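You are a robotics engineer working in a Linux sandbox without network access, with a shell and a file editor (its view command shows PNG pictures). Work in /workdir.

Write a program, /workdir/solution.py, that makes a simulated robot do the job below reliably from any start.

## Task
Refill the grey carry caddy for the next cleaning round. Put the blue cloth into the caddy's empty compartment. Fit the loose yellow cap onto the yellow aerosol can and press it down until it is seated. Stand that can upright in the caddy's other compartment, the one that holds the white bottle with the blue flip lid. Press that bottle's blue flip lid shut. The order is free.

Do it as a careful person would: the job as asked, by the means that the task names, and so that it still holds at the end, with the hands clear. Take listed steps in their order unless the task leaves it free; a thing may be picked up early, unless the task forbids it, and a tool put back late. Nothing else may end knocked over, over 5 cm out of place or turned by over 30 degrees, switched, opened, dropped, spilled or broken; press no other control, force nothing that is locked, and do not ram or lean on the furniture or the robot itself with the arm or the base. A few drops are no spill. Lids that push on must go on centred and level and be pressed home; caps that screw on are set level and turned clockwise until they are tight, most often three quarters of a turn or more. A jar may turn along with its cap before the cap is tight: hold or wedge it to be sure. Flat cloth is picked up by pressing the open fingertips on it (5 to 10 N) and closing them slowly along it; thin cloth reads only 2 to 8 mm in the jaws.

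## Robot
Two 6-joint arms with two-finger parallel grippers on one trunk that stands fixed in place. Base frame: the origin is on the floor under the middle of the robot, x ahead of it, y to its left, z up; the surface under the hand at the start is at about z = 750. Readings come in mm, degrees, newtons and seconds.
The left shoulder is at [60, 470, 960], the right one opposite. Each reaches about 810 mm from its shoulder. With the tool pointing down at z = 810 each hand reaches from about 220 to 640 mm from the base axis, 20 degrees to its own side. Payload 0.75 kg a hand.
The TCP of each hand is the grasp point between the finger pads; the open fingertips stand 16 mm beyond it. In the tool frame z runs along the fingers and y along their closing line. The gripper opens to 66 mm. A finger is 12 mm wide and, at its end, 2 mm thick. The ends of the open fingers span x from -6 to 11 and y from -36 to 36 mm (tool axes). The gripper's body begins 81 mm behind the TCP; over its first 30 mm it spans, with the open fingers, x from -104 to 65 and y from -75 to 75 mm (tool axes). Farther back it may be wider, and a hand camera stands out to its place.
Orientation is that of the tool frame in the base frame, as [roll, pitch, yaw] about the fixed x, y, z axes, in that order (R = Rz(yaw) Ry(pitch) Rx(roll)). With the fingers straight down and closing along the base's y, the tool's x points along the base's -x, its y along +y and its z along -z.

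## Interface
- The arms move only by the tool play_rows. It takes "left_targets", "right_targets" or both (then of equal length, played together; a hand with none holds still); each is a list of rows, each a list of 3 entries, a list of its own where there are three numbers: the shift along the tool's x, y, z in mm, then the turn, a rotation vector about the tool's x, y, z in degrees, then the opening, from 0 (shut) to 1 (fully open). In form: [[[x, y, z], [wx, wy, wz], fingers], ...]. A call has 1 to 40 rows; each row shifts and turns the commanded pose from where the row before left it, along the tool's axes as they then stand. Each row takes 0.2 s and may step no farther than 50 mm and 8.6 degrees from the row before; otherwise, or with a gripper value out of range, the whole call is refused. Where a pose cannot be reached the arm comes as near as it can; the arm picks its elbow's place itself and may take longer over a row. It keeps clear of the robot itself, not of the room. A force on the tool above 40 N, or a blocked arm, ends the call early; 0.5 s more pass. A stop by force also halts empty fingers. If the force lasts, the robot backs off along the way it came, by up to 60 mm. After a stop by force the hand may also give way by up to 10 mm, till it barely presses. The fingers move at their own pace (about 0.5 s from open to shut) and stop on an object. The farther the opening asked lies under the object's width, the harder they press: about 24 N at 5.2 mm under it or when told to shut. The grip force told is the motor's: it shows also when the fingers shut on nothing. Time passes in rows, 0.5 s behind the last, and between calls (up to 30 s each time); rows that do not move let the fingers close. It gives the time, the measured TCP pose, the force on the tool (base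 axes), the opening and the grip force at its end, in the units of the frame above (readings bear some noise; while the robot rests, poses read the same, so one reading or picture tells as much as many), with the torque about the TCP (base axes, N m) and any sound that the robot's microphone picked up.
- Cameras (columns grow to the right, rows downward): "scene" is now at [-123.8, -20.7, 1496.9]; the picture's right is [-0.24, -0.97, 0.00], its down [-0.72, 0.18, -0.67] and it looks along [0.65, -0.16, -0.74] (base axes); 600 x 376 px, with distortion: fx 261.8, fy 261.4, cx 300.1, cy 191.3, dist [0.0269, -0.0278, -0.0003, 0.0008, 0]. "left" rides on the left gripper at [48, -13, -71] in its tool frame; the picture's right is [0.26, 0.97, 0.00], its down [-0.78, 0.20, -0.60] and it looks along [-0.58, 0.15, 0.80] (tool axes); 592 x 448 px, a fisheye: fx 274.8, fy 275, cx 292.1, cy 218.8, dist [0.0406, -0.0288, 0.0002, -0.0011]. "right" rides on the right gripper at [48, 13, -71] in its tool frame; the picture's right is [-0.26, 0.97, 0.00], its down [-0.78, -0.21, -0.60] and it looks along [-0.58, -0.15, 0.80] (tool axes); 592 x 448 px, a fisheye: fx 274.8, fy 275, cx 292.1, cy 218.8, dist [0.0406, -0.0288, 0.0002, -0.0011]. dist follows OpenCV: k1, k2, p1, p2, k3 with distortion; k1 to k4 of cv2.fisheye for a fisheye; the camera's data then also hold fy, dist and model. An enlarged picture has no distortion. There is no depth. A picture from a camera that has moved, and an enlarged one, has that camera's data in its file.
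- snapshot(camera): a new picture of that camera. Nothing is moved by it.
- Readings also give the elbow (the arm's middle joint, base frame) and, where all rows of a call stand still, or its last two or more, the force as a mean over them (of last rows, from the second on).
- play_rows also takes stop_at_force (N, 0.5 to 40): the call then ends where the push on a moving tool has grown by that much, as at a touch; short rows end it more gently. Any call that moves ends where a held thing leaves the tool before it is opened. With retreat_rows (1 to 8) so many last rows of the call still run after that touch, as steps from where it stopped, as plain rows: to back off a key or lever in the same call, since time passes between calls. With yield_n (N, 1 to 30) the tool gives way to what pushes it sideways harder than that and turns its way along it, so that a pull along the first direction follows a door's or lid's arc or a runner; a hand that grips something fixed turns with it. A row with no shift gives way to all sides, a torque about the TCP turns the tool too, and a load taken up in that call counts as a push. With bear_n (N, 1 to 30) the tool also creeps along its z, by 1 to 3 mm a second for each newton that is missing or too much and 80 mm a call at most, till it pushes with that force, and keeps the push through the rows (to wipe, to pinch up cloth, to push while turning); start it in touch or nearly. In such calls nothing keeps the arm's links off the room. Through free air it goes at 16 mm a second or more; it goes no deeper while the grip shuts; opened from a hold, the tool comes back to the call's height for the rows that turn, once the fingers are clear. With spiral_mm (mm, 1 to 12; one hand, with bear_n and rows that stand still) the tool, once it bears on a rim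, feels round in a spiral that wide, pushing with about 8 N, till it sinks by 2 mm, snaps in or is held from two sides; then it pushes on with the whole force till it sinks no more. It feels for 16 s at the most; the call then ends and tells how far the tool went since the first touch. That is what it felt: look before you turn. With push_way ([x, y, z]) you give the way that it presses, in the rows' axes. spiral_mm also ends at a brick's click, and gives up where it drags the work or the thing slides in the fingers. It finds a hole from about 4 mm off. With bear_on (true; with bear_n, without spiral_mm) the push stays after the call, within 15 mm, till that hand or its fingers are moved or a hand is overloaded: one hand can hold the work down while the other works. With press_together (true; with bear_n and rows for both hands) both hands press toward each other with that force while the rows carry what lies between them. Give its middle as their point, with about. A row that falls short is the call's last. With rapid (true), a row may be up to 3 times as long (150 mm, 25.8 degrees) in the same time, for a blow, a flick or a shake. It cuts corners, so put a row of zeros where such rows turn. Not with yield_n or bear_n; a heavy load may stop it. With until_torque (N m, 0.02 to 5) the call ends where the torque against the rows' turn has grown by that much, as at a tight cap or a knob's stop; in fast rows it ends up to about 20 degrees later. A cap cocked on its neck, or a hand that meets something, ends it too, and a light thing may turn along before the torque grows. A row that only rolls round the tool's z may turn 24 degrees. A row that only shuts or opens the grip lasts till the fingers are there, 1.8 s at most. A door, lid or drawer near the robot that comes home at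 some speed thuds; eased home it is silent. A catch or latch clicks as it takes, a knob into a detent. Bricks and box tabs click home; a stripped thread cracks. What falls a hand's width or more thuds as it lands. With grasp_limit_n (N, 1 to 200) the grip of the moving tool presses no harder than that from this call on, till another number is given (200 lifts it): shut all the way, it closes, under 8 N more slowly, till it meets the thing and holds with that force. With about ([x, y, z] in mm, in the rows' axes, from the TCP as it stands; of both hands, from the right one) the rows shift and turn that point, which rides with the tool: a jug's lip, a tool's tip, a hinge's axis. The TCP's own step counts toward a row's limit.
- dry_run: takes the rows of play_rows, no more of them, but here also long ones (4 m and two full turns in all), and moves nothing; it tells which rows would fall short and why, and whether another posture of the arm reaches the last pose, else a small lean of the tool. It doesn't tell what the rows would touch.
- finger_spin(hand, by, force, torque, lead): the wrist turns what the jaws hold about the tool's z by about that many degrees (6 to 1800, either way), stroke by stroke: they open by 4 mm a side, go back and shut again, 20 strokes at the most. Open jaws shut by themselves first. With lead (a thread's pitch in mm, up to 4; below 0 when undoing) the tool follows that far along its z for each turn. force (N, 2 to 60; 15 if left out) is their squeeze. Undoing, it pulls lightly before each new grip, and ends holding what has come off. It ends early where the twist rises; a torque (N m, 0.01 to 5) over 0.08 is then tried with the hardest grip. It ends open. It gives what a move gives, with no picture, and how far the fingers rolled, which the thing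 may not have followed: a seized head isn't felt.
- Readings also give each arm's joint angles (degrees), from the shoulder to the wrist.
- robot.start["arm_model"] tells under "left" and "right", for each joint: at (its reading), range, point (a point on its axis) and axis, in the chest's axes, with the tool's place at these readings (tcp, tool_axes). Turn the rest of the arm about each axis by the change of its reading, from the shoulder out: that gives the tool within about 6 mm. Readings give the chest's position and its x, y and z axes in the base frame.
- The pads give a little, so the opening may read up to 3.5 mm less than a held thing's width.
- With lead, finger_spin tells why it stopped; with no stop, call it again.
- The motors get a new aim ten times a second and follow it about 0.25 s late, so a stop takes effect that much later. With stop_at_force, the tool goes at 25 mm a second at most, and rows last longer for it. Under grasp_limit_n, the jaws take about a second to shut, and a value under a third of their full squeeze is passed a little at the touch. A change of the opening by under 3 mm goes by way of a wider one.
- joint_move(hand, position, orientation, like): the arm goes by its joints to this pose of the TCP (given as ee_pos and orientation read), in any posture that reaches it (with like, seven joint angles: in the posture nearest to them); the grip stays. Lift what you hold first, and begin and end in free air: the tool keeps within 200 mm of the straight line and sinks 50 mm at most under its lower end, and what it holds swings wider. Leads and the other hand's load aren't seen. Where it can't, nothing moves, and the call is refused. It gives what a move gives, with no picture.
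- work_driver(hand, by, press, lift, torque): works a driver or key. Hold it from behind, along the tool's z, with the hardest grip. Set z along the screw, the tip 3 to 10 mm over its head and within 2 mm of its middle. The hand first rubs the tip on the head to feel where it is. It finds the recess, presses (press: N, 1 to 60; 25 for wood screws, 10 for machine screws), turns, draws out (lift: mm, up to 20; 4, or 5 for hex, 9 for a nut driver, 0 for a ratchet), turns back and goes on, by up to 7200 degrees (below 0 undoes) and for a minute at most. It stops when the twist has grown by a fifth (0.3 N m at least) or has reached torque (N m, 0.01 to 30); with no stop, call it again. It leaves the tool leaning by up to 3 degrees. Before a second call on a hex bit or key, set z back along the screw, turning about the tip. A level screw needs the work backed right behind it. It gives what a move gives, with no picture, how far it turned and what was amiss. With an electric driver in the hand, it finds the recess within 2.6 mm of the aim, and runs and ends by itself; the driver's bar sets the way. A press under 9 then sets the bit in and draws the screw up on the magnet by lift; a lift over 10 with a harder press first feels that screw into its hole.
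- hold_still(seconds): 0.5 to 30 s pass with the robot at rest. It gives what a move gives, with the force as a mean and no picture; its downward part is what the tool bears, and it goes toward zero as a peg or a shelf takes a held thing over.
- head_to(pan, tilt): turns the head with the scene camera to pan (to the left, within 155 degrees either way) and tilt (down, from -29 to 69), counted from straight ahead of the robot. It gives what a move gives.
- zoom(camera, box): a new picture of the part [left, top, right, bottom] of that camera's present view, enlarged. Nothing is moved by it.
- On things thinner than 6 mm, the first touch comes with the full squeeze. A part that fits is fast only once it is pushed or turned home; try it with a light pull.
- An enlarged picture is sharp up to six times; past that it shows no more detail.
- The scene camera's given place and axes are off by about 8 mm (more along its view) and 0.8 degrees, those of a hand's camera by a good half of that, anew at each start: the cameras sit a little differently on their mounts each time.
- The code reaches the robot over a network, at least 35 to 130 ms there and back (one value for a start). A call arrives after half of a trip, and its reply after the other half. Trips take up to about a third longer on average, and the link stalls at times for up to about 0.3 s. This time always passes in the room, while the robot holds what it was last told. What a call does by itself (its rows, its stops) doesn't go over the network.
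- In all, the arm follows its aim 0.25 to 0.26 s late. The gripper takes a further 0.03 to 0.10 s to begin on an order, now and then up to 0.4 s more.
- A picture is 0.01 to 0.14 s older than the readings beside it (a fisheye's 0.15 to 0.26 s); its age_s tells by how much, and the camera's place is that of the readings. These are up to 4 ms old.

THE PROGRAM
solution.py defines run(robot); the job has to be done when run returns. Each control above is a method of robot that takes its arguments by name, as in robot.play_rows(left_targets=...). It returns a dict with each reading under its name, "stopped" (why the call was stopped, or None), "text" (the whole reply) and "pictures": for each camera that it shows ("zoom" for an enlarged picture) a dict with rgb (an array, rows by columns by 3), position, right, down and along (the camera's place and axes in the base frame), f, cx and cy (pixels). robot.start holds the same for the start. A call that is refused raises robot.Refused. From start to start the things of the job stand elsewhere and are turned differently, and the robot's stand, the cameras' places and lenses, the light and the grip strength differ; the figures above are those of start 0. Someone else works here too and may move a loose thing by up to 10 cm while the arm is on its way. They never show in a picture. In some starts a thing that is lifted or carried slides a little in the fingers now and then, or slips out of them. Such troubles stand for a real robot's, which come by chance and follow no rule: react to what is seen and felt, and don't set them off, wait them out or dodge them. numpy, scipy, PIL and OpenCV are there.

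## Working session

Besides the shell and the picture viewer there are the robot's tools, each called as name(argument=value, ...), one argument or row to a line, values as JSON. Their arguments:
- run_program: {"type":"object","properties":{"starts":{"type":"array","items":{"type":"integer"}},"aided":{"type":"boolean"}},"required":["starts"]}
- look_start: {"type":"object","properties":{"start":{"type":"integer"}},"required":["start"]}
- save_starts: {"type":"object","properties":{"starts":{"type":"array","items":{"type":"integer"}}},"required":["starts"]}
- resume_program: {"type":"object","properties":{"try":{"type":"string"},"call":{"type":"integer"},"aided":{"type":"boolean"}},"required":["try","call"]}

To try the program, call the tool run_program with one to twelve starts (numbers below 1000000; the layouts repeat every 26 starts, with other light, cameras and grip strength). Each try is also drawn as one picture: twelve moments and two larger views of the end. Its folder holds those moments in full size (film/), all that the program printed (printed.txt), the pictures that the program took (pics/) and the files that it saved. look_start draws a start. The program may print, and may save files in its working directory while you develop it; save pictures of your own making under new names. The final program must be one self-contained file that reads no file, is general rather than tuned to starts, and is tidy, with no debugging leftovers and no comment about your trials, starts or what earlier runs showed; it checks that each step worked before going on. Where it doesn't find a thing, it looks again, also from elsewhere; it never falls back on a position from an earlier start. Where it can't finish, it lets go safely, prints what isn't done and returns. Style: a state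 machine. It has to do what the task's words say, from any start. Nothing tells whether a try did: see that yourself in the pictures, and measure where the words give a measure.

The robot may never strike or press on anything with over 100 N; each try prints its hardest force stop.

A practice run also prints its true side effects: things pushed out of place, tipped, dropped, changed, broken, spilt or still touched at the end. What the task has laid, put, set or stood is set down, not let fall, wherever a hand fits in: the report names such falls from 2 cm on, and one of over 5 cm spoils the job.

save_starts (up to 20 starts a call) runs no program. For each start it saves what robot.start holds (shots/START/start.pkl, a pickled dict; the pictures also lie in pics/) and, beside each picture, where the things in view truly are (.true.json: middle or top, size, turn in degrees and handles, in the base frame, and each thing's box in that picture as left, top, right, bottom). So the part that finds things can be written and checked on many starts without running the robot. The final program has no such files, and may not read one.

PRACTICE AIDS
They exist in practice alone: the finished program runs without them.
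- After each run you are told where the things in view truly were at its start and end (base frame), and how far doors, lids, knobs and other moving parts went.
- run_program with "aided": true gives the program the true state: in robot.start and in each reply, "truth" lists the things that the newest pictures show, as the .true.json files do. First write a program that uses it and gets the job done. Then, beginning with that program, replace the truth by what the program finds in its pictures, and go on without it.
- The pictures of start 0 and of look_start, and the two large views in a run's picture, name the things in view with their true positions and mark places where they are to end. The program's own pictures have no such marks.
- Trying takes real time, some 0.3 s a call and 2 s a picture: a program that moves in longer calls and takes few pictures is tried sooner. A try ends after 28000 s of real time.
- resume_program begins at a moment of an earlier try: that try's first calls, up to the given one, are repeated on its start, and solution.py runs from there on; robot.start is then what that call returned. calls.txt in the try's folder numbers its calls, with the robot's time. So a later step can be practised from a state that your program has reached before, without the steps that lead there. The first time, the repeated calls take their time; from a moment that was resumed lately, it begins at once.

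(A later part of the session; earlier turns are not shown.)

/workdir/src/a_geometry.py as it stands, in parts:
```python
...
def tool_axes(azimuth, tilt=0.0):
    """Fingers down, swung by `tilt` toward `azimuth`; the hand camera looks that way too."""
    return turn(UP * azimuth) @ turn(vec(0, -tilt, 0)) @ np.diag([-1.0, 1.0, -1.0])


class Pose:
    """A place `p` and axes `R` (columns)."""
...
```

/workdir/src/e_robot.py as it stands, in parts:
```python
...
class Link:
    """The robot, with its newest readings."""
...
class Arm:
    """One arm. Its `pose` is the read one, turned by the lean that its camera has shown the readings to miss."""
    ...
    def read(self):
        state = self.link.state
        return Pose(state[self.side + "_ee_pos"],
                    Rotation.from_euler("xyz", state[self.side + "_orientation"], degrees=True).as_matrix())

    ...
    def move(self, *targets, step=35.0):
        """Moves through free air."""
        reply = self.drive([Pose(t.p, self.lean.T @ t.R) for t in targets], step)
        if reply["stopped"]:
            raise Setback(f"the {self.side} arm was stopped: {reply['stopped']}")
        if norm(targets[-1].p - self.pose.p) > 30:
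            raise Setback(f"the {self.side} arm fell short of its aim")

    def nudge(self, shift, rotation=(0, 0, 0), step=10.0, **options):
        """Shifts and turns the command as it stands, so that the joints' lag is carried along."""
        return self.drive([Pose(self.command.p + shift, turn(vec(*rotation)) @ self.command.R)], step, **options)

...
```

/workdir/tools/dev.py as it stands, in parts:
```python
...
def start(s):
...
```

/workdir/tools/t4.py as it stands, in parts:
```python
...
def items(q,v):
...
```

```bash
cd /workdir && cat src/e_robot.py src/z_dev.py exp1.py build.sh; cat tools/fits.py tools/dev.py
```

```text
# ---------------------------------------------------------------- the robot

class Setback(Exception):
    """A step did not work out."""


class Link:
    """The robot, with its newest readings."""

    def __init__(self, robot):
        self.robot, self.state = robot, robot.start

    def call(self, name, **arguments):
        try:
            reply = getattr(self.robot, name)(**arguments)
        except self.robot.Refused as refusal:
            raise Setback(f"{name} was refused: {refusal}") from refusal
        if "left_ee_pos" in reply:
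            self.state = reply
        return reply


class Camera:
    """Takes whole and enlarged pictures; subclasses tell where the camera truly is."""

    def __init__(self, link, name):
        picture = link.state["pictures"][name]
        self.link, self.name, self.lens, self.cast = link, name, Lens(picture), colour_cast(picture)

    def whole(self):
        picture = self.link.call("snapshot", camera=self.name)["pictures"][self.name]
        self.cast = colour_cast(picture)
        return self.view(picture)

    def close(self, points):
        """An enlarged picture that holds these points, as far as they are in sight."""
        uv, size = self.lens.project(self.pose().local(points)), self.lens.size
        low, high = np.clip(uv.min(axis=0), 0, size), np.clip(uv.max(axis=0), 0, size)
        half = np.minimum(np.maximum(high - low, size / 6), size) / 2
        middle = np.clip((low + high) / 2, half, size - half)
        box = [int(v) for v in np.concatenate([middle - half, middle + half])]
        return self.view(self.link.call("zoom", camera=self.name, box=box)["pictures"]["zoom"])


class SceneCamera(Camera):
    def __init__(self, link):
        super().__init__(link, "scene")
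        self.read, self.correction = camera_pose(link.state["pictures"]["scene"]), Pose(vec(0, 0, 0))

    def pose(self):
        return self.correction @ self.read

    def view(self, picture):
        self.read = camera_pose(picture)
        return View(picture, self.cast, self.pose())


class HandCamera(Camera):
    def __init__(self, link, arm):
        super().__init__(link, arm.side)
        self.arm = arm
        self.told_mount = self.mount = arm.read.inverse() @ camera_pose(link.state["pictures"][arm.side])
        self.tool, self.masked = arm.read, False

    def pose(self):
        return self.arm.pose @ self.mount

    def view(self, picture):
        self.tool = self.arm.believed(camera_pose(picture) @ self.told_mount.inverse())
        blind = finger_shadows(self.mount, self.arm.gap) if self.masked and self.arm.gap > 40 else ()
        return View(picture, self.cast, self.tool @ self.mount, blind)

    def calibrate(self):
        """Finds where the camera sits on the hand from the look of the open fingers."""
        self.mount, self.masked = self.told_mount, False
        model, origin = fingers_model(self.arm.gap), Pose(vec(0, 0, 0))
        tips = [TIP + vec(x, y, z) for x in (-20, 18) for y in (-48, 48) for z in (-8, 0)]
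        views = [self.whole(), self.close(self.arm.pose.place(tips))]
        for view in views:
            view.pose = self.told_mount
        shifts = np.concatenate([level_grid(14, 1) + UP * z for z in range(-16, 17, 2)])
        guess = origin.shifted(shifts[np.argmax(outline_scores(views[0], model, origin, shifts, 1.0))])
        fit = refine(views, model, guess, (6, 6, 6, 0.4, 0.4, 0.4), (3, 2, 1, 1, 0.6), origin)
        self.mount, self.masked = fit.pose.inverse() @ self.told_mount, True
        return fit.support > 0.7


class Arm:
    """One arm. Its `pose` is the read one, turned by the lean that its camera has shown the readings to miss."""

    def __init__(self, link, side):
        self.link, self.side = link, side
        model = link.state["arm_model"][side]
        shoulder, elbow, wrist, tcp = (vec(*p) for p in (model["point"][1], model["point"][3], model["point"][5], model["tcp"]))
        self.shoulder = shoulder + link.state["chest position"]
        self.upper, self.fore, self.hand = norm(elbow - shoulder), norm(wrist - elbow), norm(tcp - wrist)
        self.lean, self.command, self.opening = np.eye(3), self.read, 1.0
        self.camera = HandCamera(link, self)

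    @property
    def read(self):
        state = self.link.state
        return Pose(state[self.side + "_ee_pos"],
                    Rotation.from_euler("xyz", state[self.side + "_orientation"], degrees=True).as_matrix())

    @property
    def pose(self):
        return self.believed(self.read)

    @property
    def tip(self):
        return self.pose.place(TIP)

    @property
    def gap(self):
        return float(self.link.state[self.side + "_finger_gap"])

    @property
    def force(self):
        return vec(*self.link.state[self.side + "_contact_force"])

    def believed(self, read):
        return Pose(read.p, self.lean @ read.R)

    def level_by(self, thing):
        """Corrects the lean by a thing that was just seen and truly stands upright; gives its corrected pose."""
        about, fix = self.camera.tool.p, turn_onto(thing.axis, UP)
        self.lean = fix @ self.lean
        return Pose(about + fix @ (thing.p - about), fix @ thing.R)

    def posture(self, pose):
        """The arm's stretch (mm), its wrist's bend and rolls (degrees), and the wrist's and elbow's places."""
        wrist = pose.p - pose.axis * self.hand
        reach = wrist - self.shoulder
        stretch, out = norm(reach), heading(azimuth_of(reach))
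        cosine = (self.fore ** 2 + stretch ** 2 - self.upper ** 2) / (2 * self.fore * stretch)
        rise = np.arctan2(reach[2], reach @ out) - np.arccos(np.clip(cosine, -1, 1))
        forearm = out * np.cos(rise) + UP * np.sin(rise)
        level, hinge = np.cross(UP, out), unit(np.cross(forearm, pose.axis))
        rolls = [np.degrees(np.arctan2(np.cross(a, b) @ axis, a @ b))
                 for a, b, axis in ((level, hinge, forearm), (hinge, pose.R[:, 1], pose.axis))]
        return stretch, angle_between(forearm, pose.axis), rolls, wrist, wrist - forearm * self.fore

    def play(self, rows, **options):
        reply = self.link.call("play_rows", **{self.side + "_targets": rows}, **options)
        astray = (norm(self.command.p - self.read.p) > 25 or norm(turn_vector(self.command.R.T @ self.read.R)) > 4.5)
        if reply["stopped"] or astray or "bear_n" in options:
            self.command = self.read
        return reply

    def drive(self, commands, step, **options):
        """Leads the commanded pose along straight lines through the given ones."""
        rows = []
        for command in commands:
            shift, rotation = command.p - self.command.p, turn_vector(self.command.R.T @ command.R)
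            count = int(np.ceil(max(norm(shift) / step, norm(rotation) / min(7.0, step / 3.5), 1.0)))
            rows += [[((self.command.R @ turn(rotation * i / count)).T @ shift / count).tolist(),
                      (rotation / count).tolist(), self.opening] for i in range(count)]
            self.command = command
        for first in range(0, len(rows), 40):
            reply = self.play(rows[first:first + 40], **options)
            if reply["stopped"]:
                break
        return reply

    def move(self, *targets, step=35.0):
        """Moves through free air."""
        reply = self.drive([Pose(t.p, self.lean.T @ t.R) for t in targets], step)
        if reply["stopped"]:
            raise Setback(f"the {self.side} arm was stopped: {reply['stopped']}")
        if norm(targets[-1].p - self.pose.p) > 30:
            raise Setback(f"the {self.side} arm fell short of its aim")

    def nudge(self, shift, rotation=(0, 0, 0), step=10.0, **options):
        """Shifts and turns the command as it stands, so that the joints' lag is carried along."""
        return self.drive([Pose(self.command.p + shift, turn(vec(*rotation)) @ self.command.R)], step, **options)

    def settle(self, target, tolerance=1.0, height_tolerance=1.5, tries=7):
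        """Works the joints' friction off until the readings are at the target."""
        gain = 1.0
        for _ in range(tries):
            before = self.pose
            error, rotation = target.p - before.p, turn_vector(target.R @ before.R.T)
            if norm(error[:2]) < tolerance and abs(error[2]) < height_tolerance and norm(rotation) < 0.7:
                return
            reply = self.nudge(error * min(gain, max(1.0, 4.0 / max(norm(error), 0.1))), rotation * 0.8)
            if reply["stopped"]:
                raise Setback(f"the {self.side} arm was stopped: {reply['stopped']}")
            gain = gain * 1.6 if (self.pose.p - before.p) @ error < 0.35 * (error @ error) else 1.0

    def creep(self, target, stride=10.0):
        """Goes to the target in short strides, each of which makes up for the drift of the one before."""
        origin = self.pose.p
        count = int(np.ceil(norm(target.p - origin) / stride))
        for i in range(1, count + 1):
            reply = self.nudge(origin + (target.p - origin) * i / count - self.pose.p,
                               0.5 * turn_vector(target.R @ self.pose.R.T), step=stride)
            if reply["stopped"]:
                raise Setback(f"the {self.side} arm was stopped: {reply['stopped']}")

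    def set_fingers(self, opening, steps=1, **options):
        values = np.linspace(self.opening, opening, steps + 1)[1:]
        self.opening = float(opening)
        return self.play([[[0, 0, 0], [0, 0, 0], float(v)] for v in values], **options)


def with_tip_at(point, axes):
    """The tool pose with these axes whose fingertips' middle lies at the point."""
    return Pose(point - axes @ TIP, axes)


def extent(pose, radius, low, high):
    """Points round an upright thing, to frame a picture of it."""
    return pose.place([heading(a) * radius + UP * z for a in range(0, 360, 30) for z in (low, high)])


# ---- development hooks
import pickle as _pk
_LOG = []
np.set_printoptions(suppress=True, linewidth=200, precision=1)
_call = Link.call
VERBOSE = True
def _logged_call(self, name, **a):
    r = _call(self, name, **a)
    self.n = getattr(self, 'n', 0) + 1
    if 'truth' in r: self.truth = r['truth']
    if name == 'play_rows' and VERBOSE:
        h = 'left' if 'left_targets' in a else 'right'
        known = ('time', 'left_', 'right_', 'chest', 'head', 'left j', 'right j')
        extra = [l for l in r['text'].split('\n') if not l.startswith(known)]
        print('   #%d %.1f %s%d' % (self.n, r['time'], h[0], len(a[h + '_targets'])), r[h + '_ee_pos'], r[h + '_orientation'], 'F', r[h + '_contact_force'], 'gap', r[h + '_finger_gap'], r[h + '_gripper_force'], 'q6', r[h + '_joint angles'][5], {k: v for k, v in a.items() if 'targets' not in k} or '', extra or '')
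    return r
Link.call = _logged_call
_refine = refine
def refine(views, model, pose, spread, *a, **k):
    f = _refine(views, model, pose, spread, *a, **k)
    name = getattr(model, '__qualname__', '?').split('.')[0]
    if VERBOSE: print('      fit%d %s' % (len(_LOG), name), f.pose.p, 'tilt', turn_vector(f.pose.R), 'sup %.2f vis %.2f' % (f.support, f.visible), 'from', pose.p)
    ims = []
    for v in views:
        if not hasattr(v, '_saved'):
            v._saved = dict(rgb=np.clip(v.rgb, 0, 255).astype(np.uint8), lens=dict(v.lens.__dict__), blind=v.blind)
        eye = f.pose.local(v.pose.p); o = Outline(eye, model(eye)); off, st, seen, px = find_edges(v, f.pose, o, 1.5)
        ims.append(dict(view=v._saved, pose=(v.pose.p, v.pose.R), uv=v.project(f.pose.place(o.points)).astype(np.float32), ok=(np.abs(off) < np.maximum(.7, 1.6 * px)) & (st > .096), seen=seen))
    _LOG.append(dict(name=name, views=ims, start=(pose.p, pose.R), fit=(f.pose.p, f.pose.R), support=f.support, visible=f.visible, spread=spread))
    return f
_run = run
def run(robot):
    try:
        _run(robot)
    finally:
        _pk.dump(_LOG, open('fits.pkl', 'wb'))


def look(arm, model, guess, radius, low, high, search=0, tilt=2.0):
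    views = []
    if search:
        views.append(arm.camera.whole())
        guess = candidates(views[0], model, guess, search, 1)[0][0]
        guess = refine(views, model, guess, (20, 20, 12, tilt, tilt, .01), (10, 8, 6, 4, 3)).pose
    views.append(arm.camera.close(extent(guess, radius + 12, low - 10, high + 10)))
    return refine(views, model, guess, (20, 20, 12, tilt, tilt, .01))


def run(robot):
    link = Link(robot); scene = SceneCamera(link); L, R = Arm(link, 'left'), Arm(link, 'right')
    T = {t['name']: t for t in robot.start['truth']}
    cad = vec(*T['carry caddy']['centre'][:2], 750); cap = Pose(cad + [-20, 360, 0]); can = Pose(vec(*T['furniture polish can']['centre'][:2], 750))
    link.call('head_to', pan=0, tilt=52); scene.whole()
    az = -20; A = tool_axes(az, 15)
    L.move(with_tip_at(cap.p + UP * 260 - heading(az) * 30, A))
    L.move(with_tip_at(cap.p + UP * 130 - heading(az) * 30, A))
    print('calib', L.camera.calibrate(), L.camera.mount.p)
    cap = L.level_by(look(L, cap_model, cap, 29, 0, 52, 60, 4).pose)
    t = with_tip_at(cap.p + UP * 70, A); L.move(t, step=20); L.settle(t)
    cap = L.level_by(look(L, cap_model, cap, 29, 0, 52, 20).pose)
    t = with_tip_at(cap.p + UP * 62, A); L.settle(t)
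    t = with_tip_at(cap.p + UP * 24 + heading(az) * 2, A); L.creep(t); L.settle(t)
    f = look(L, cap_model, cap, 29, 0, 52); cap = L.level_by(f.pose); print('cap - tip', cap.p - L.tip)
    t = with_tip_at(cap.p + UP * 24 + heading(az) * 2, A); L.settle(t)
    L.set_fingers(0.0)
    f = look(L, cap_model, cap, 29, 0, 52); held = L.camera.tool.inverse() @ f.pose; print('held', held.p, held.axis * 57.3)
    L.move(L.pose.shifted(UP * 250), step=25)
    f = look(L, cap_model, L.pose @ held, 29, 0, 52); held = L.camera.tool.inverse() @ f.pose; print('held', held.p, held.axis * 57.3)
    def pose_for(bottom, az):
        axes = tool_axes(az, 15); axes = turn_onto(axes @ held.axis, UP) @ axes
        return Pose(bottom - axes @ held.p, axes)
    az = -45
    L.move(pose_for(can.p + UP * 250 - heading(az) * 40, az))
    can = L.level_by(look(L, can_model, can, 29, 0, 165, 60, 4).pose)
    t = pose_for(can.p + UP * 235 - heading(az) * 18, az); L.move(t, step=20); L.settle(t)
    can = L.level_by(look(L, can_model, can, 29, 0, 165).pose)
    for z in (205, 185, 172):
        t = pose_for(can.p + UP * z, az); L.creep(t); L.settle(t)
        f = look(L, can_model, can, 29, 0, 165, tilt=1); print('can', f.pose.p - can.p)
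        scene.close(extent(can, 50, 100, 260))
    for i in range(16):
        r = L.nudge(-UP * 2 + (t.p - L.pose.p) * [.7, .7, 0])
        print('cap bottom', (L.pose @ held).p - can.p, 'cmd', L.command.p - L.read.p)
        if L.force[2] > 30: break
        if i % 4 == 3: scene.close(extent(can, 50, 100, 260))
    f = look(L, cap_model, L.pose @ held, 29, 0, 52); h2 = L.camera.tool.inverse() @ f.pose; print('held', h2.p, h2.axis * 57.3)
    L.move(L.pose)
    L.set_fingers(1.0)
    L.move(L.pose.shifted(UP * 80), step=20)
    scene.close(extent(can, 50, 0, 260))
#!/bin/bash
# build.sh [final | dev | experiment.py]
cd /workdir
case "$1" in
  final) cat src/[a-y]_*.py > solution.py;;
  dev) cat src/[a-y]_*.py src/z_dev.py > solution.py;;
  *) cat src/[a-y]_*.py "$1" src/z_dev.py > solution.py;;
esac
python3 -c "import ast;ast.parse(open('/workdir/solution.py').read())"
import sys,pickle,glob,cv2,numpy as np
sys.path.insert(0,'/workdir/tools')
from mont import mont
d=sorted(glob.glob('/workdir/runs/%s*'%sys.argv[1]))[-1]; L=pickle.load(open(d+'/fits.pkl','rb')); ims=[];lab=[]
for i in map(int,sys.argv[2:]):
    f=L[i]
    for v in f['views'][-1:]:
        im=np.ascontiguousarray(np.clip(v['view']['rgb']*1.3,0,255).astype(np.uint8))
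        for (u,w),ok,k in zip(v['uv'],v['ok'],v['seen']):
            if abs(u)<5000 and abs(w)<5000: cv2.circle(im,(int(u*16),int(w*16)),26,(0,255,0) if ok and k else (255,0,0) if k else (0,100,255),-1,cv2.LINE_AA,4)
        ims.append(im); lab.append('%d %s %.2f'%(i,f['name'],f['support']))
mont(ims,'/workdir/view/a.png',4,400,lab)
import pickle,sys,json,glob,time
sys.path.insert(0,'/workdir/tools')
from mont import mont
for f in sorted(glob.glob('/workdir/src/[a-y]_*.py')): exec(compile(open(f).read(),f,'exec'))
np.set_printoptions(suppress=True,linewidth=200,precision=2)
def draw(view,items,gain=1.3,reach=1.5):
    im=np.ascontiguousarray(np.clip(view.rgb*gain,0,255).astype(np.uint8))
    im[view.usable==0]=im[view.usable==0]//2+np.array([40,0,0],np.uint8)
    for model,pose in items:
        eye=pose.local(view.pose.p); o=Outline(eye,model(eye))
        off,st,seen,px=find_edges(view,pose,o,reach)
        for (u,v),a,s,k,p in zip(view.project(pose.place(o.points)),off,st,seen,px):
            ok=abs(a)<max(.7,1.6*p) and s>.096
            if abs(u)<5000 and abs(v)<5000: cv2.circle(im,(int(u*16),int(v*16)),24,(0,255,0) if ok and k else (255,0,0) if k else (0,100,255),-1,cv2.LINE_AA,4)
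    return im
def search(view,model,pose,radius,step,width):
    g=level_grid(radius,step); s=outline_scores(view,model,pose,g,width); return pose.shifted(g[np.argmax(s)]),s.max()
def toolpose(r,h): return Pose(r[h+'_ee_pos'],Rotation.from_euler('xyz',r[h+'_orientation'],degrees=True).as_matrix())
def bundle(groups,shape,sig,reaches=(4,3,2,1.5,1,1),psig=(20,20,20,5,5,5),verbose=True):
    """groups: list of dict(views, pose (world->group frame, fitted), items(shape)->[(model,localpose)])"""
    names=list(shape); th=np.array([shape[k] for k in names],float); th0=th.copy(); S=np.array([sig[k] for k in names])
    G=len(groups); n=len(th)
    for reach in reaches:
        J=[];O=[];W=[];N=[]
        for gi,g in enumerate(groups):
            for v in g['views']:
                for k,(model,lp) in enumerate(g['items'](dict(zip(names,th)),v)):
                    pose=g['pose']@lp; eye=pose.local(v.pose.p); o=Outline(eye,model(eye))
                    off,st,seen,px=find_edges(v,pose,o,reach)
                    P=pose.place(o.points); A=o.across@pose.R.T
                    j=np.zeros((len(P),n+6*G)); j[:,n+6*gi:n+6*gi+6]=np.hstack([A,np.radians(np.cross(P-g['pose'].p,A))])
                    for a in range(n):
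                        for d in (1e-3,-1e-3):
                            t2=th.copy(); t2[a]+=d
                            m2,lp2=g['items'](dict(zip(names,t2)),v)[k]; p2=g['pose']@lp2; o2=Outline(p2.local(v.pose.p),m2(p2.local(v.pose.p)))
                            if len(o2.points)==len(P): j[:,a]=np.sum((p2.place(o2.points)-P)*A,1)/d; break
                    J.append(j);O.append(off);W.append(np.clip(st/.12-.3,0,1)*seen);N.append(np.maximum(.8*px,.1))
        J,O,W,N=map(np.concatenate,(J,O,W,N))
        K=np.r_[1/S**2,np.tile(1/np.array(psig)**2,G)]; dr=np.r_[th-th0,np.zeros(6*G)]; mv=np.zeros(n+6*G)
        for wd in (1.2,.9,.7,.5,.5):
            e=(O-J@mv)/np.maximum(wd*reach,2.5*N); w=W*np.maximum(1-e*e,0)**2/N**2
            H=(J.T*w)@J+np.diag(K); mv=np.linalg.solve(H,(J.T*w)@O-K*dr)
        th+=mv[:n]
        for gi,g in enumerate(groups):
            m=mv[n+6*gi:n+6*gi+6]; g['pose']=Pose(g['pose'].p+m[:3],turn(m[3:])@g['pose'].R)
    if verbose: print({k:'%.3f+-%.2f'%(a,b) for k,a,b in zip(names,th,np.sqrt(np.diag(np.linalg.inv(H))))},'inl',np.mean(np.abs(O-J@mv)[W>0]<2*N[W>0]).round(2))
    return dict(zip(names,th))
MOUNT={h:Pose(vec(48,12.7*s,-71.2),pickle.load(open('/workdir/view/mount.pkl','rb'))[h][1]) for h,s in(('left',-1),('right',1))}
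def calib(h,pics,gap=66):
    vs=[View(p) for p in pics]
    for v in vs: v.pose=MOUNT[h]
    g=np.array([(x,y,z) for x in range(-12,13) for y in range(-9,10) for z in range(-14,15,2)],float)
    sc=outline_scores(vs[0],fingers_model(gap),Pose((0,0,0)),g,1.)
    f=refine(vs,fingers_model(gap),Pose(g[np.argmax(sc)]),(6,6,6,.4,.4,.4),reaches=(3,2,1,1,.6),prior=Pose((0,0,0)))
    return f.pose.inverse()@MOUNT[h]
def handview(l,mount):
    h=l['cam']; v=View(l['pic']); v.tool=v.pose@MOUNT[h].inverse(); v.pose=v.tool@mount; v.blind=finger_shadows(mount,l['r'][h+'_finger_gap']); return v
def withq(q,f):
    def m(eye):
        globals().update(q); return f(eye)
    return m
def start(s):
    d=pickle.load(open(f'/workdir/shots/{s}/start.pkl','rb')); T={}
    for c in ['scene','left','right']:
        for t in json.load(open(f'/workdir/shots/{s}/pics/000_{c}.true.json'))['things']:
            if t['name']=='lid' and t['size'][0]<50: continue
            T[t['name']]=t
    cad=vec(*T['carry caddy']['centre'][:2],750)
    return d,dict(caddy=cad,cap=cad+[-20,360,0],can=vec(*T['furniture polish can']['centre'][:2],750),cloth=vec(*T['cleaning cloth']['centre']),collar=vec(*T['cream cleaner']['centre'][:2],959.3))
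```

```bash
cd /workdir && ls runs; cut -c1-260 runs/006*/printed.txt | head -150
```

```text
003_start0
004_start0
005_start0
006_start3
   #3 3.7 l9 [389.1, 236.0, 1025.2] [179.3, 14.3, 160.0] F [-11.7, 8.8, -6.3] gap 66.0 0.0 q6 68.8  
   #4 5.0 l4 [393.7, 232.0, 901.7] [179.6, 15.3, 159.9] F [2.3, -0.5, 6.3] gap 66.0 0.0 q6 45.0  
      fit0 fingers_model [ 1.2  0.9 -0. ] tilt [-0.1  0.  -0.2] sup 0.64 vis 0.96 from [ 2.  0. -2.]
calib False [ 46.4 -13.9 -72.1]
      fit1 cap_model [424.9 215.8 749.5] tilt [ 0.5 -1.8  0. ] sup 0.93 vis 1.00 from [424. 216. 750.]
      fit2 cap_model [424.2 215.9 751.7] tilt [-0.6 -2.8  0. ] sup 0.79 vis 1.00 from [424.9 215.8 749.5]
   #9 7.3 l4 [413.2, 222.1, 836.8] [179.0, 17.0, 159.2] F [-11.2, 7.4, 3.7] gap 66.0 0.1 q6 33.2  
   #10 8.1 l1 [417.3, 219.6, 835.7] [179.3, 18.0, 160.0] F [-11.1, 8.1, 3.2] gap 66.0 0.1 q6 32.1  
   #11 8.9 l1 [416.5, 218.3, 835.6] [179.8, 17.8, 160.2] F [-10.1, 6.4, 2.0] gap 66.0 0.0 q6 32.1  
      fit3 cap_model [417.6 214.3 750.4] tilt [0.1 0.3 0. ] sup 0.96 vis 1.00 from [417.1 213.5 750.2]
      fit4 cap_model [417.7 214.6 751. ] tilt [-0.3  0.2  0. ] sup 0.72 vis 1.00 from [417.6 214.3 750.4]
   #14 9.9 l1 [417.2, 217.5, 830.5] [179.8, 17.7, 160.2] F [-10.7, 9.2, 4.7] gap 66.0 0.1 q6 31.5  
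   #15 10.7 l1 [419.3, 216.4, 822.0] [179.9, 17.9, 160.2] F [-6.8, 5.8, 3.7] gap 66.0 0.0 q6 30.0  
   #16 11.6 l2 [421.4, 213.0, 813.4] [-179.4, 18.6, 159.8] F [1.9, -2.7, 5.3] gap 66.0 0.0 q6 27.6  
   #17 12.6 l2 [419.1, 216.8, 801.0] [-179.9, 18.2, 160.0] F [3.4, -2.7, 6.3] gap 66.0 0.1 q6 26.0  
   #18 13.3 l1 [418.2, 217.5, 791.0] [179.9, 17.8, 160.1] F [0.4, 0.9, 5.9] gap 66.0 0.0 q6 25.0  
   #19 14.1 l1 [417.7, 217.7, 788.9] [179.9, 17.6, 160.1] F [-5.7, 5.3, 5.7] gap 66.0 0.0 q6 24.9  
   #20 14.9 l1 [417.8, 217.2, 789.4] [179.8, 17.4, 160.0] F [-10.7, 9.5, 3.4] gap 66.0 0.1 q6 25.4  
   #21 15.6 l1 [418.9, 214.0, 791.3] [-179.6, 17.2, 160.1] F [-11.1, 7.8, 1.6] gap 66.0 0.1 q6 26.0  
   #22 16.4 l1 [421.5, 214.1, 792.2] [180.0, 17.9, 159.7] F [1.1, -1.8, 2.5] gap 66.0 0.0 q6 25.5  
   #23 17.1 l1 [419.2, 215.9, 789.8] [180.0, 17.8, 159.8] F [6.0, -6.6, 1.3] gap 66.0 0.3 q6 24.9  
      fit5 cap_model [417.7 215.1 750.2] tilt [ 0.  -0.1  0. ] sup 0.81 vis 0.92 from [418.  215.1 750.9]
cap - tip [ -2.3   0.7 -23.3]
   #25 18.7 l1 [418.5, 216.0, 789.5] [-179.9, 17.7, 159.9] F [-2.1, 1.0, 0.2] gap 55.9 30.0 q6 25.0  
      fit6 cap_model [418.4 215.  750.6] tilt [-0.3  0.3  0. ] sup 0.87 vis 0.77 from [417.7 215.1 750.2]
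held [10.1 -1.1 37.3] [-14.9   0.2 -55.3]
   #27 21.4 l10 [419.2, 216.7, 1021.1] [179.0, 15.7, 160.1] F [0.1, 0.5, -8.7] gap 55.9 29.1 q6 68.1  
      fit7 cap_model [418.4 216.7 982.6] tilt [1.6 1.3 0.5] sup 0.93 vis 0.77 from [417.6 216.7 982.5]
held [ 9.7 -1.3 37.4] [-14.5  -0.1 -55.4]
   #29 23.4 l7 [201.9, 192.1, 1031.8] [177.8, 16.4, 134.6] F [7.3, -12.5, 3.5] gap 55.2 27.6 q6 68.2  
      fit8 can_model [240.  117.7 752.5] tilt [-1.6  1.6  0. ] sup 0.29 vis 0.94 from [242. 122. 750.]
      fit9 can_model [246.2 116.6 754.6] tilt [-0.6 -0.2 -0. ] sup 0.13 vis 0.91 from [240.  117.7 752.5]
   #32 25.1 l4 [230.8, 137.2, 1023.3] [178.2, 17.2, 134.7] F [-5.6, 11.1, -5.6] gap 55.2 27.1 q6 65.1  
   #33 26.1 l1 [234.5, 131.4, 1027.7] [179.0, 17.7, 134.4] F [-3.4, 5.7, -0.7] gap 55.2 27.2 q6 65.0  
   #34 26.8 l1 [234.8, 130.9, 1027.9] [179.1, 17.9, 134.7] F [3.0, -5.2, 5.4] gap 55.2 27.5 q6 64.8  
   #35 27.7 l1 [233.7, 133.7, 1022.4] [178.9, 17.3, 134.8] F [3.8, -7.2, 1.1] gap 55.2 26.9 q6 64.6  
   #36 28.4 l1 [232.8, 135.3, 1021.9] [178.7, 16.8, 134.9] F [0.5, -0.5, -7.5] gap 55.2 26.8 q6 65.2  
   #37 29.2 l1 [232.1, 134.4, 1023.7] [179.0, 16.9, 134.5] F [-0.9, -3.2, -6.3] gap 55.2 27.2 q6 65.1  
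   #38 29.9 l1 [232.7, 132.1, 1027.5] [179.3, 17.6, 134.6] F [0.1, -1.6, -9.0] gap 55.2 27.1 q6 65.1  
   #39 30.7 l1 [233.8, 132.6, 1030.4] [179.3, 18.1, 134.8] F [4.7, -9.6, -0.2] gap 55.2 27.5 q6 65.0  
      fit10 can_model [238.  113.9 752.7] tilt [-1.3  0.1  0. ] sup 0.16 vis 1.00 from [245.1 119.8 753.6]
   #41 31.6 l1 [235.4, 129.4, 1028.5] [179.8, 19.3, 134.8] F [3.5, -10.5, 5.2] gap 55.2 27.3 q6 63.1  
   #42 32.5 l2 [236.3, 127.9, 1021.1] [-179.6, 20.0, 135.0] F [-0.3, -1.4, 6.4] gap 55.2 27.7 q6 60.6  
   #43 33.5 l2 [237.7, 124.5, 1005.6] [-179.4, 19.6, 135.2] F [-0.8, -1.6, 7.0] gap 55.2 27.1 q6 58.1  
   #44 34.5 l2 [239.9, 121.8, 994.8] [-179.8, 18.9, 135.0] F [-0.6, 1.2, 5.2] gap 55.2 27.6 q6 57.2  
      fit11 can_model [236.9 118.4 752.5] tilt [ 0.3 -0.1  0. ] sup 0.17 vis 1.00 from [238.5 120.3 752.4]
can [-1.6 -1.9  0.1]
   #47 35.4 l1 [239.9, 121.5, 986.1] [-179.8, 19.0, 135.0] F [1.2, -2.2, 8.1] gap 55.2 27.6 q6 55.4  
   #48 36.4 l2 [239.6, 120.3, 975.7] [-179.5, 18.7, 135.1] F [-0.8, -2.1, 6.7] gap 55.2 27.3 q6 53.7  
   #49 37.1 l1 [240.1, 121.8, 974.3] [-179.8, 18.6, 135.0] F [1.0, -3.1, 6.3] gap 55.2 27.1 q6 53.7  
   #50 37.9 l1 [240.1, 121.9, 974.1] [-179.8, 18.6, 135.0] F [0.0, 1.0, 0.8] gap 55.2 26.9 q6 53.7  
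   #51 38.7 l1 [238.0, 123.4, 973.5] [179.9, 18.0, 135.0] F [-3.0, 8.7, -5.0] gap 55.2 27.4 q6 54.4  
   #52 39.5 l1 [238.0, 121.9, 976.3] [179.9, 18.1, 135.0] F [-6.3, 10.7, -3.9] gap 55.2 27.8 q6 54.8  
   #53 40.3 l1 [239.5, 120.9, 977.1] [-179.8, 18.4, 135.2] F [-5.0, 9.9, -1.6] gap 55.2 27.1 q6 54.4  
      fit12 can_model [241.1 115.9 757.1] tilt [-0.6  0.1  0. ] sup 0.19 vis 1.00 from [238.5 120.3 752.4]
can [ 2.7 -4.4  4.7]
   #56 41.2 l1 [241.1, 117.3, 976.2] [-179.4, 19.3, 135.2] F [-0.6, -1.7, 7.5] gap 55.2 26.8 q6 53.2  
   #57 42.2 l2 [239.5, 120.8, 963.7] [-179.3, 19.4, 135.1] F [0.5, -3.0, 7.8] gap 55.2 27.0 q6 50.5  
   #58 42.9 l1 [239.5, 123.0, 959.3] [-180.0, 18.4, 134.9] F [-2.3, 7.2, 0.9] gap 55.2 27.0 q6 51.0  
   #59 43.7 l1 [238.7, 123.8, 958.8] [179.9, 18.0, 135.0] F [-5.4, 11.7, -4.9] gap 55.2 27.0 q6 51.5  
   #60 44.4 l1 [239.6, 121.6, 963.4] [180.0, 18.3, 135.0] F [-3.6, 11.2, -3.3] gap 55.2 27.8 q6 52.1  
      fit13 can_model [239.7 121.8 761.9] tilt [ 0.3 -0.1  0. ] sup 0.27 vis 1.00 from [238.5 120.3 752.4]
can [1.2 1.5 9.6]
   #63 45.4 l1 [239.7, 120.7, 963.7] [-179.9, 18.5, 135.1] F [-2.2, 7.3, 1.5] gap 55.2 27.9 q6 51.9  
cap bottom [  0.3  -0.5 172.7] cmd [-0.8 -3.   1.4]
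   #64 46.1 l1 [240.2, 119.5, 963.9] [-179.8, 18.8, 135.1] F [1.7, 1.2, 4.1] gap 55.2 27.8 q6 51.5  
cap bottom [  0.9  -1.9 173. ] cmd [-1.5 -1.4 -0.8]
   #65 46.9 l1 [240.4, 118.4, 963.7] [-179.7, 19.1, 135.1] F [1.4, -2.0, 6.8] gap 55.2 26.3 q6 51.1  
cap bottom [  1.2  -3.2 172.8] cmd [-2.3  1.  -2.6]
   #66 47.6 l1 [238.9, 121.2, 959.1] [-179.8, 18.8, 135.0] F [3.2, -5.5, 7.3] gap 55.2 27.8 q6 50.6  
cap bottom [ -0.4  -0.2 168.2] cmd [-1.5  0.2 -0. ]
   #68 48.5 l1 [238.9, 121.4, 958.0] [-179.8, 18.8, 135.0] F [1.4, -4.5, 6.1] gap 55.2 26.9 q6 50.2  
cap bottom [ -0.4   0.  167.1] cmd [-1.1  0.1 -0.9]
   #69 49.2 l1 [239.0, 120.9, 957.5] [-179.7, 19.0, 135.0] F [1.1, -3.6, 6.9] gap 55.2 27.3 q6 49.9  
cap bottom [ -0.2  -0.6 166.6] cmd [-0.9  0.5 -2.4]
   #70 50.0 l1 [239.1, 120.5, 956.2] [-179.6, 19.3, 134.9] F [0.0, -4.3, 8.3] gap 55.2 27.4 q6 49.3  
cap bottom [ -0.   -1.2 165.3] cmd [-0.7  1.2 -3.1]
   #71 50.8 l1 [239.4, 119.9, 956.0] [-179.5, 19.5, 134.9] F [1.6, -6.6, 9.3] gap 55.2 26.8 q6 49.0  
cap bottom [  0.3  -2.  165.1] cmd [-0.8  2.3 -4.9]
   #73 51.6 l1 [239.6, 119.1, 955.7] [-179.3, 19.8, 134.9] F [2.1, -8.9, 11.7] gap 55.2 27.0 q6 48.5  
cap bottom [  0.6  -3.  164.8] cmd [-1.1  4.1 -6.6]
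   #74 52.4 l1 [240.2, 120.0, 953.4] [-179.4, 19.9, 134.9] F [3.6, -12.4, 12.7] gap 55.4 27.4 q6 47.9  
cap bottom [  1.2  -2.1 162.5] cmd [-1.8  4.7 -6.3]
   #75 53.1 l1 [240.1, 121.1, 951.3] [-179.5, 20.0, 134.7] F [4.5, -11.8, 13.7] gap 55.2 27.1 q6 47.5  
cap bottom [  1.2  -1.  160.4] cmd [-2.3  4.6 -6.2]
   #76 53.9 l1 [239.6, 122.0, 949.4] [-179.5, 19.9, 134.7] F [4.0, -9.5, 11.9] gap 55.2 26.9 q6 47.1  
cap bottom [  0.7  -0.1 158.5] cmd [-2.3  3.8 -6.3]
   #78 54.7 l1 [239.7, 122.4, 948.1] [-179.6, 20.0, 134.6] F [3.1, -8.5, 13.3] gap 55.2 26.7 q6 46.7  
cap bottom [  0.9   0.3 157.2] cmd [-2.6  2.9 -7. ]
   #79 55.5 l1 [239.8, 122.2, 948.0] [-179.5, 20.1, 134.8] F [2.0, -2.7, 12.6] gap 55.2 26.9 q6 46.6  
cap bottom [  1.    0.  157.1] cmd [-2.9  2.3 -8.9]
   #80 56.2 l1 [240.3, 121.0, 946.9] [-179.4, 20.4, 134.9] F [3.8, -4.6, 13.7] gap 55.2 27.2 q6 46.0  
cap bottom [  1.6  -1.3 156. ] cmd [-3.7  2.9 -9.8]
   #81 57.0 l1 [240.0, 121.3, 944.4] [-179.4, 20.3, 135.0] F [2.2, -3.7, 14.2] gap 55.2 27.1 q6 45.7  
cap bottom [  1.2  -1.  153.5] cmd [-4.   2.8 -9.3]
      fit14 cap_model [238.3 120.8 901.7] tilt [ -2.   -0.9 -25. ] sup 0.39 vis 0.81 from [239.7 119.3 905.9]
held [12.6 -1.8 40.2] [-14.2   0.7 -55.5]
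   #84 57.9 l1 [240.9, 122.2, 944.1] [-179.9, 20.3, 134.6] F [-0.5, 2.6, 1.3] gap 55.2 26.7 q6 45.8  
   #85 58.9 l1 [241.3, 122.4, 944.0] [179.9, 20.4, 134.7] F [2.4, -3.0, 5.3] gap 66.0 0.1 q6 45.8  ['heard: thud']
   #86 60.5 l4 [241.5, 123.7, 1008.1] [178.5, 18.3, 134.4] F [1.8, -0.2, -9.5] gap 66.0 0.0 q6 61.0  
```

View /workdir/start0/pics/000_scene.png

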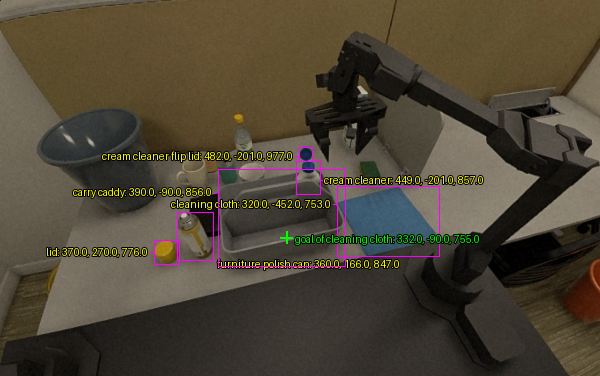

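View /workdir/view/a.png

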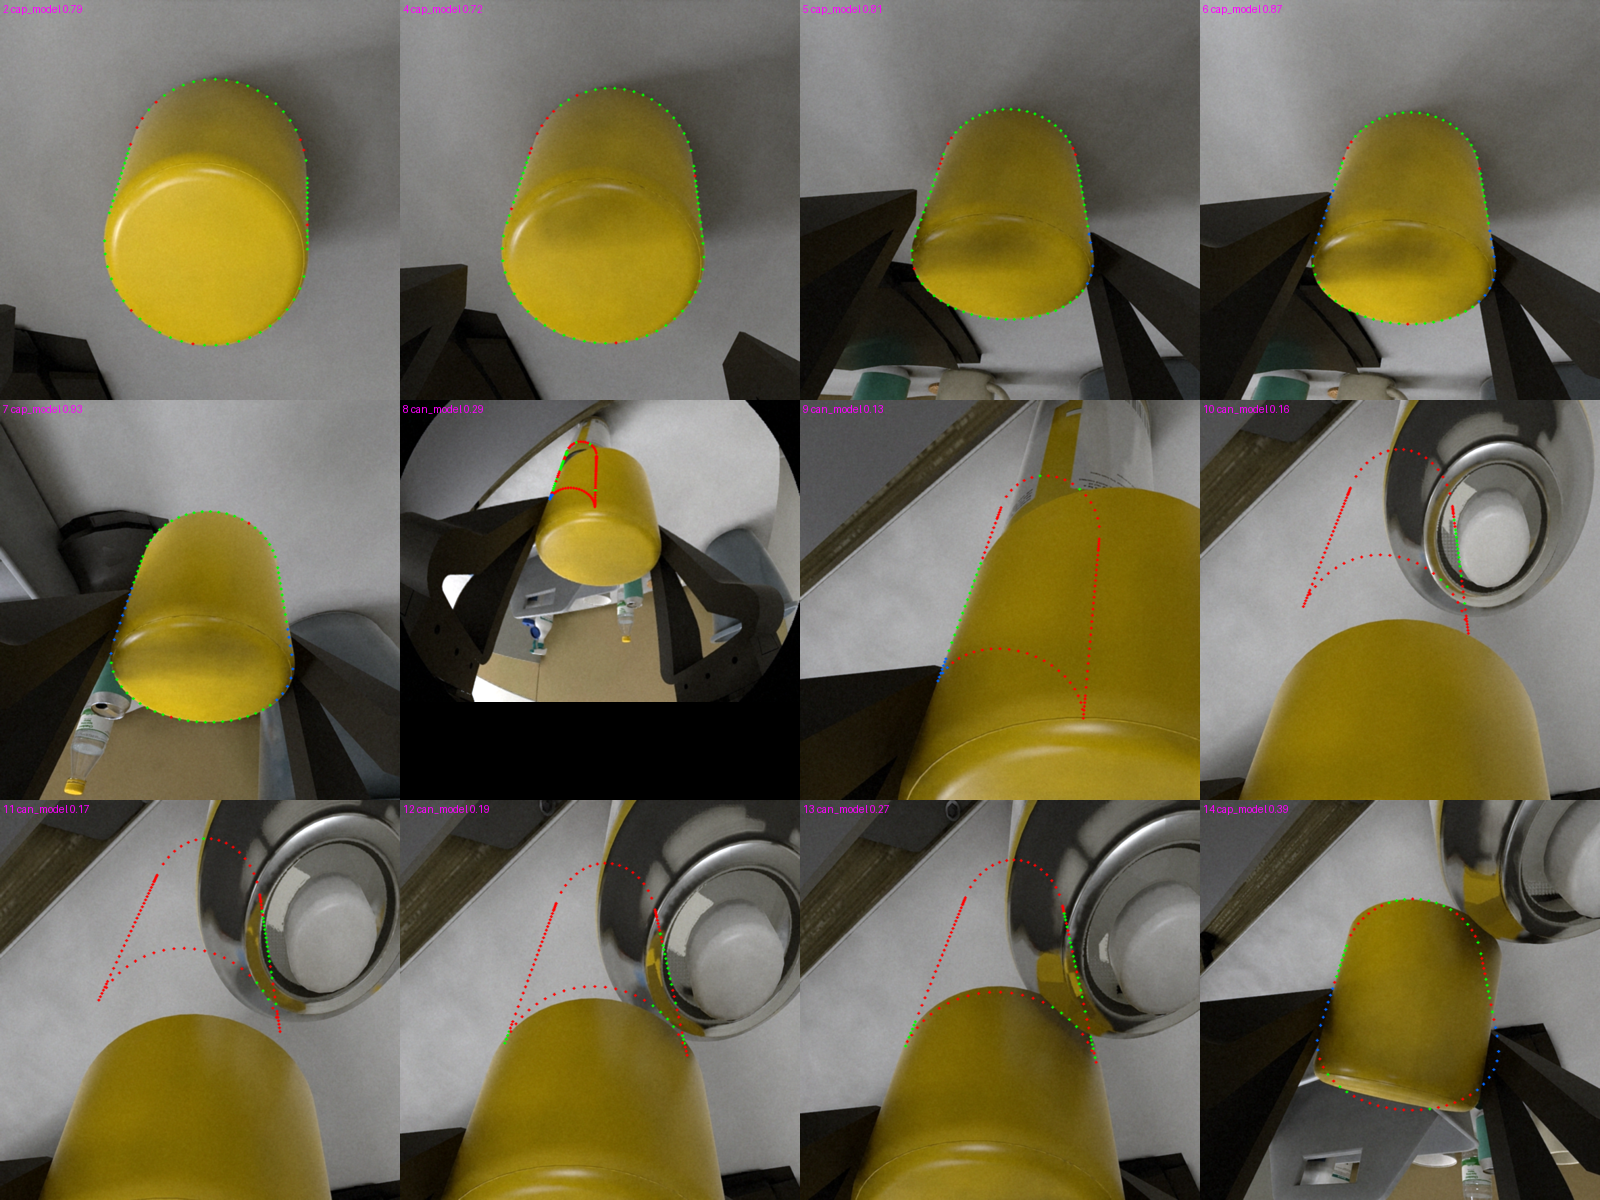

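```bash
cd /workdir && python3 -c "
import pickle
d=pickle.load(open('shots/3/start.pkl','rb'))
print(d.keys())
for k,v in d['arm_model']['left'].items(): print(k,v)
print(d['left_joint angles'], d['left_ee_pos'], d['left_orientation'])
"; head -c 900 runs/006*/calls.txt
cat > exp2.py <<'EOF'

import pickle
def run(robot):
    global VERBOSE
    VERBOSE = False
    link = Link(robot); out = []
    rng = np.random.default_rng(1)
    for side, places in (('left', [((330, 200, 1080), -30, 15), ((420, 60, 1100), -50, 35)]), ('right', [((430, -260, 1120), 20, 25)])):
        A = Arm(link, side)
        for p, az, tilt in places:
            A.move(Pose(p, tool_axes(az, tilt)))
            def log(tag):
                out.append(dict(side=side, tag=tag, cmd=(A.command.p, A.command.R), read=(A.read.p, A.read.R), q=link.state[side + '_joint angles'], F=A.force))
            log('arrive')
            for axis in range(3):
                for d in [2] * 5 + [-2] * 10 + [2] * 5:
                    A.nudge(np.eye(3)[axis] * d); log('t%d' % axis)
            for i in range(30):
                A.nudge(rng.normal(size=3) * 4, rng.normal(size=3) * 1.0); log('r')
        A.move(Pose((280, 470 if side == 'left' else -470, 1150), tool_axes(0, 0)))
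    pickle.dump((out, robot.start['arm_model'], robot.start['chest position']), open('servo.pkl', 'wb'))
EOF
./build.sh exp2.py
```

```text
dict_keys(['stopped', 'text', 'time', 'left_ee_pos', 'left_orientation', 'left_contact_force', 'left_moment', 'left_finger_gap', 'left_gripper_force', 'left_joint angles', 'left_elbow', 'right_ee_pos', 'right_orientation', 'right_contact_force', 'right_moment', 'right_finger_gap', 'right_gripper_force', 'right_joint angles', 'right_elbow', 'chest position', 'chest axes', 'head pan, tilt', 'pictures', 'arm_model'])
at [-0.08, -19.36, 0.0, 90.88, 0.01, 108.89, -0.16]
range [[-175.0, 175.0], [-104.0, 70.0], [0.0, 0.0], [2.0, 178.0], [-175.0, 175.0], [-105.0, 126.0], [-175.0, 175.0]]
point [[60.0, 470.0, -48.1], [60.0, 470.0, 0.0], [60.0, 470.0, 0.0], [16.7, 469.9, 302.8], [206.4, 470.2, 366.2], [301.3, 470.3, 397.9], [300.5, 470.3, 293.1]]
axis [[0.0, 0.0, -1.0], [-0.0014, 1.0, 0.0], [0.0, 0.0, 0.0], [-0.0014, 1.0, 0.0], [-0.9485, -0.0013, -0.3169], [-0.0014, 1.0, -0.0001], [0.0073, 0.0001, 1.0]]
slides [False, False, False, False, False, False, False]
tcp [299.9, 470.3, 198.1]
tool_axes [[-1.0, 0.0006, 0.0065], [0.0006, 1.0, -0.0001], [-0.0065, -0.0001, -1.0]]
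[-0.1, -19.4, 0.0, 90.9, 0.0, 108.9, -0.2] [299.9, 470.4, 1158.0] [180.0, -0.4, -180.0]
1 1.2 s head_to
2 1.3 s snapshot
3 3.7 s play_rows
4 5.0 s play_rows
5 5.1 s snapshot
6 5.2 s zoom
7 5.8 s snapshot
8 5.9 s zoom
9 7.3 s play_rows
10 8.1 s play_rows
11 8.9 s play_rows
12 8.9 s snapshot
13 9.1 s zoom
14 9.9 s play_rows
15 10.7 s play_rows
16 11.6 s play_rows
17 12.6 s play_rows
18 13.3 s play_rows
19 14.1 s play_rows
20 14.9 s play_rows
21 15.6 s play_rows
22 16.4 s play_rows
23 17.1 s play_rows
24 17.2 s zoom
25 18.7 s play_rows
26 18.8 s zoom
27 21.4 s play_rows
28 21.4 s zoom
29 23.4 s play_rows
30 23.5 s snapshot
31 23.6 s zoom
32 25.1 s play_rows
33 26.1 s play_rows
34 26.8 s play_rows
35 27.7 s play_rows
36 28.4 s play_rows
37 29.2 s play_rows
38 29.9 s play_rows
39 30.7 s play_rows
40 30.8 s zoom
41 31.6 s play_rows
42 32.5 s play_rows
43 33.5 s play_rows
44 34.5 s play_rows
45 34.5 s zoom
46 34.6 s zoom
47 35.4 s play_rows
48 36.4 s play_rows
49 37.1 s play_rows
```

run_program(
  starts=[3,7],
  aided=true,
)

```text
start 3: the program crashed; ended at 146 s after 183 calls; force stops 0; side effects: none; picture: runs/007_start3/film.png
truly, at the start (base frame, mm): cleaning cloth middle [370.0, -502.0, 753.0], its own corners [[232.0, -382.0, 753.0], [249.0, -638.0, 753.0], [507.0, -622.0, 754.0], [490.0, -365.0, 755.0]], 100% lying open; caddy top [381.0, -140.0, 755.0], turned -90.0 degrees; furniture polish can middle [226.0, 166.0, 847.0], turned 71.0 degrees; cream cleaner flip lid middle [532.0, -251.0, 977.0], turned to 120.0 degrees (shut 0.0, open 150.0); cream cleaner middle [498.0, -250.0, 857.0], turned -90.0 degrees; carry caddy middle [440.0, -140.0, 856.0], turned -90.0 degrees
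truly, at the end (base frame, mm): cleaning cloth middle [370.0, -502.0, 753.0], its own corners [[232.0, -382.0, 753.0], [249.0, -638.0, 753.0], [507.0, -622.0, 754.0], [490.0, -365.0, 755.0]], 100% lying open; caddy top [381.0, -140.0, 755.0], turned -90.0 degrees; furniture polish can middle [226.0, 166.0, 847.0], turned 71.0 degrees; cream cleaner flip lid middle [532.0, -251.0, 977.0], turned to 120.0 degrees (shut 0.0, open 150.0); cream cleaner middle [498.0, -250.0, 857.0], turned -90.0 degrees; carry caddy middle [440.0, -140.0, 856.0], turned -90.0 degrees
truly, parts that move: cream cleaner flip lid turns from 0 (shut) to 150 (open) degrees: 120 at the start, 120 to 120 on the way, 120 at the end
Traceback (most recent call last):
  File "solution.py", line 820, in run
    _run(robot)
    ~~~~^^^^^^^
  File "solution.py", line 772, in run
    A = Arm(link, side)
  File "solution.py", line 642, in __init__
    model = link.state["arm_model"][side]
            ~~~~~~~~~~^^^^^^^^^^^^^
KeyError: 'arm_model'

start 7: the program crashed; ended at 152 s after 183 calls; force stops 0; side effects: none; picture: runs/007_start7/film.png
truly, at the start (base frame, mm): cleaning cloth middle [320.0, -452.0, 753.0], its own corners [[182.0, -332.0, 753.0], [199.0, -588.0, 753.0], [457.0, -572.0, 754.0], [440.0, -315.0, 755.0]], 100% lying open; caddy top [331.0, -90.0, 755.0], turned -90.0 degrees; furniture polish can middle [282.0, 311.0, 847.0], turned 121.0 degrees; cream cleaner flip lid middle [482.0, -201.0, 977.0], turned to 120.0 degrees (shut 0.0, open 150.0); cream cleaner middle [448.0, -200.0, 857.0], turned -90.0 degrees; carry caddy middle [390.0, -90.0, 856.0], turned -90.0 degrees; lid middle [370.0, 270.0, 776.0], turned -90.0 degrees; spare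 bin bag middle [508.0, 125.0, 761.0]
truly, at the end (base frame, mm): cleaning cloth middle [320.0, -452.0, 753.0], its own corners [[182.0, -332.0, 753.0], [199.0, -588.0, 753.0], [457.0, -572.0, 754.0], [440.0, -315.0, 755.0]], 100% lying open; caddy top [331.0, -90.0, 755.0], turned -90.0 degrees; furniture polish can middle [282.0, 311.0, 847.0], turned 121.0 degrees; cream cleaner flip lid middle [482.0, -201.0, 977.0], turned to 120.0 degrees (shut 0.0, open 150.0); cream cleaner middle [448.0, -200.0, 857.0], turned -90.0 degrees; carry caddy middle [390.0, -90.0, 856.0], turned -90.0 degrees; lid middle [370.0, 270.0, 776.0], turned -90.0 degrees
truly, parts that move: cream cleaner flip lid turns from 0 (shut) to 150 (open) degrees: 120 at the start, 120 to 120 on the way, 120 at the end
Traceback (most recent call last):
  File "solution.py", line 820, in run
    _run(robot)
    ~~~~^^^^^^^
  File "solution.py", line 772, in run
    A = Arm(link, side)
  File "solution.py", line 642, in __init__
    model = link.state["arm_model"][side]
            ~~~~~~~~~~^^^^^^^^^^^^^
KeyError: 'arm_model'
```

```bash
cd /workdir && python3 - <<'EOF'
s=open('exp2.py').read()
s=s.replace("link = Link(robot); out = []","link = Link(robot); out = []; arms = {s: Arm(link, s) for s in ('left', 'right')}").replace("A = Arm(link, side)","A = arms[side]")
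open('exp2.py','w').write(s)
EOF
./build.sh exp2.py
```

```text
(no output)
```

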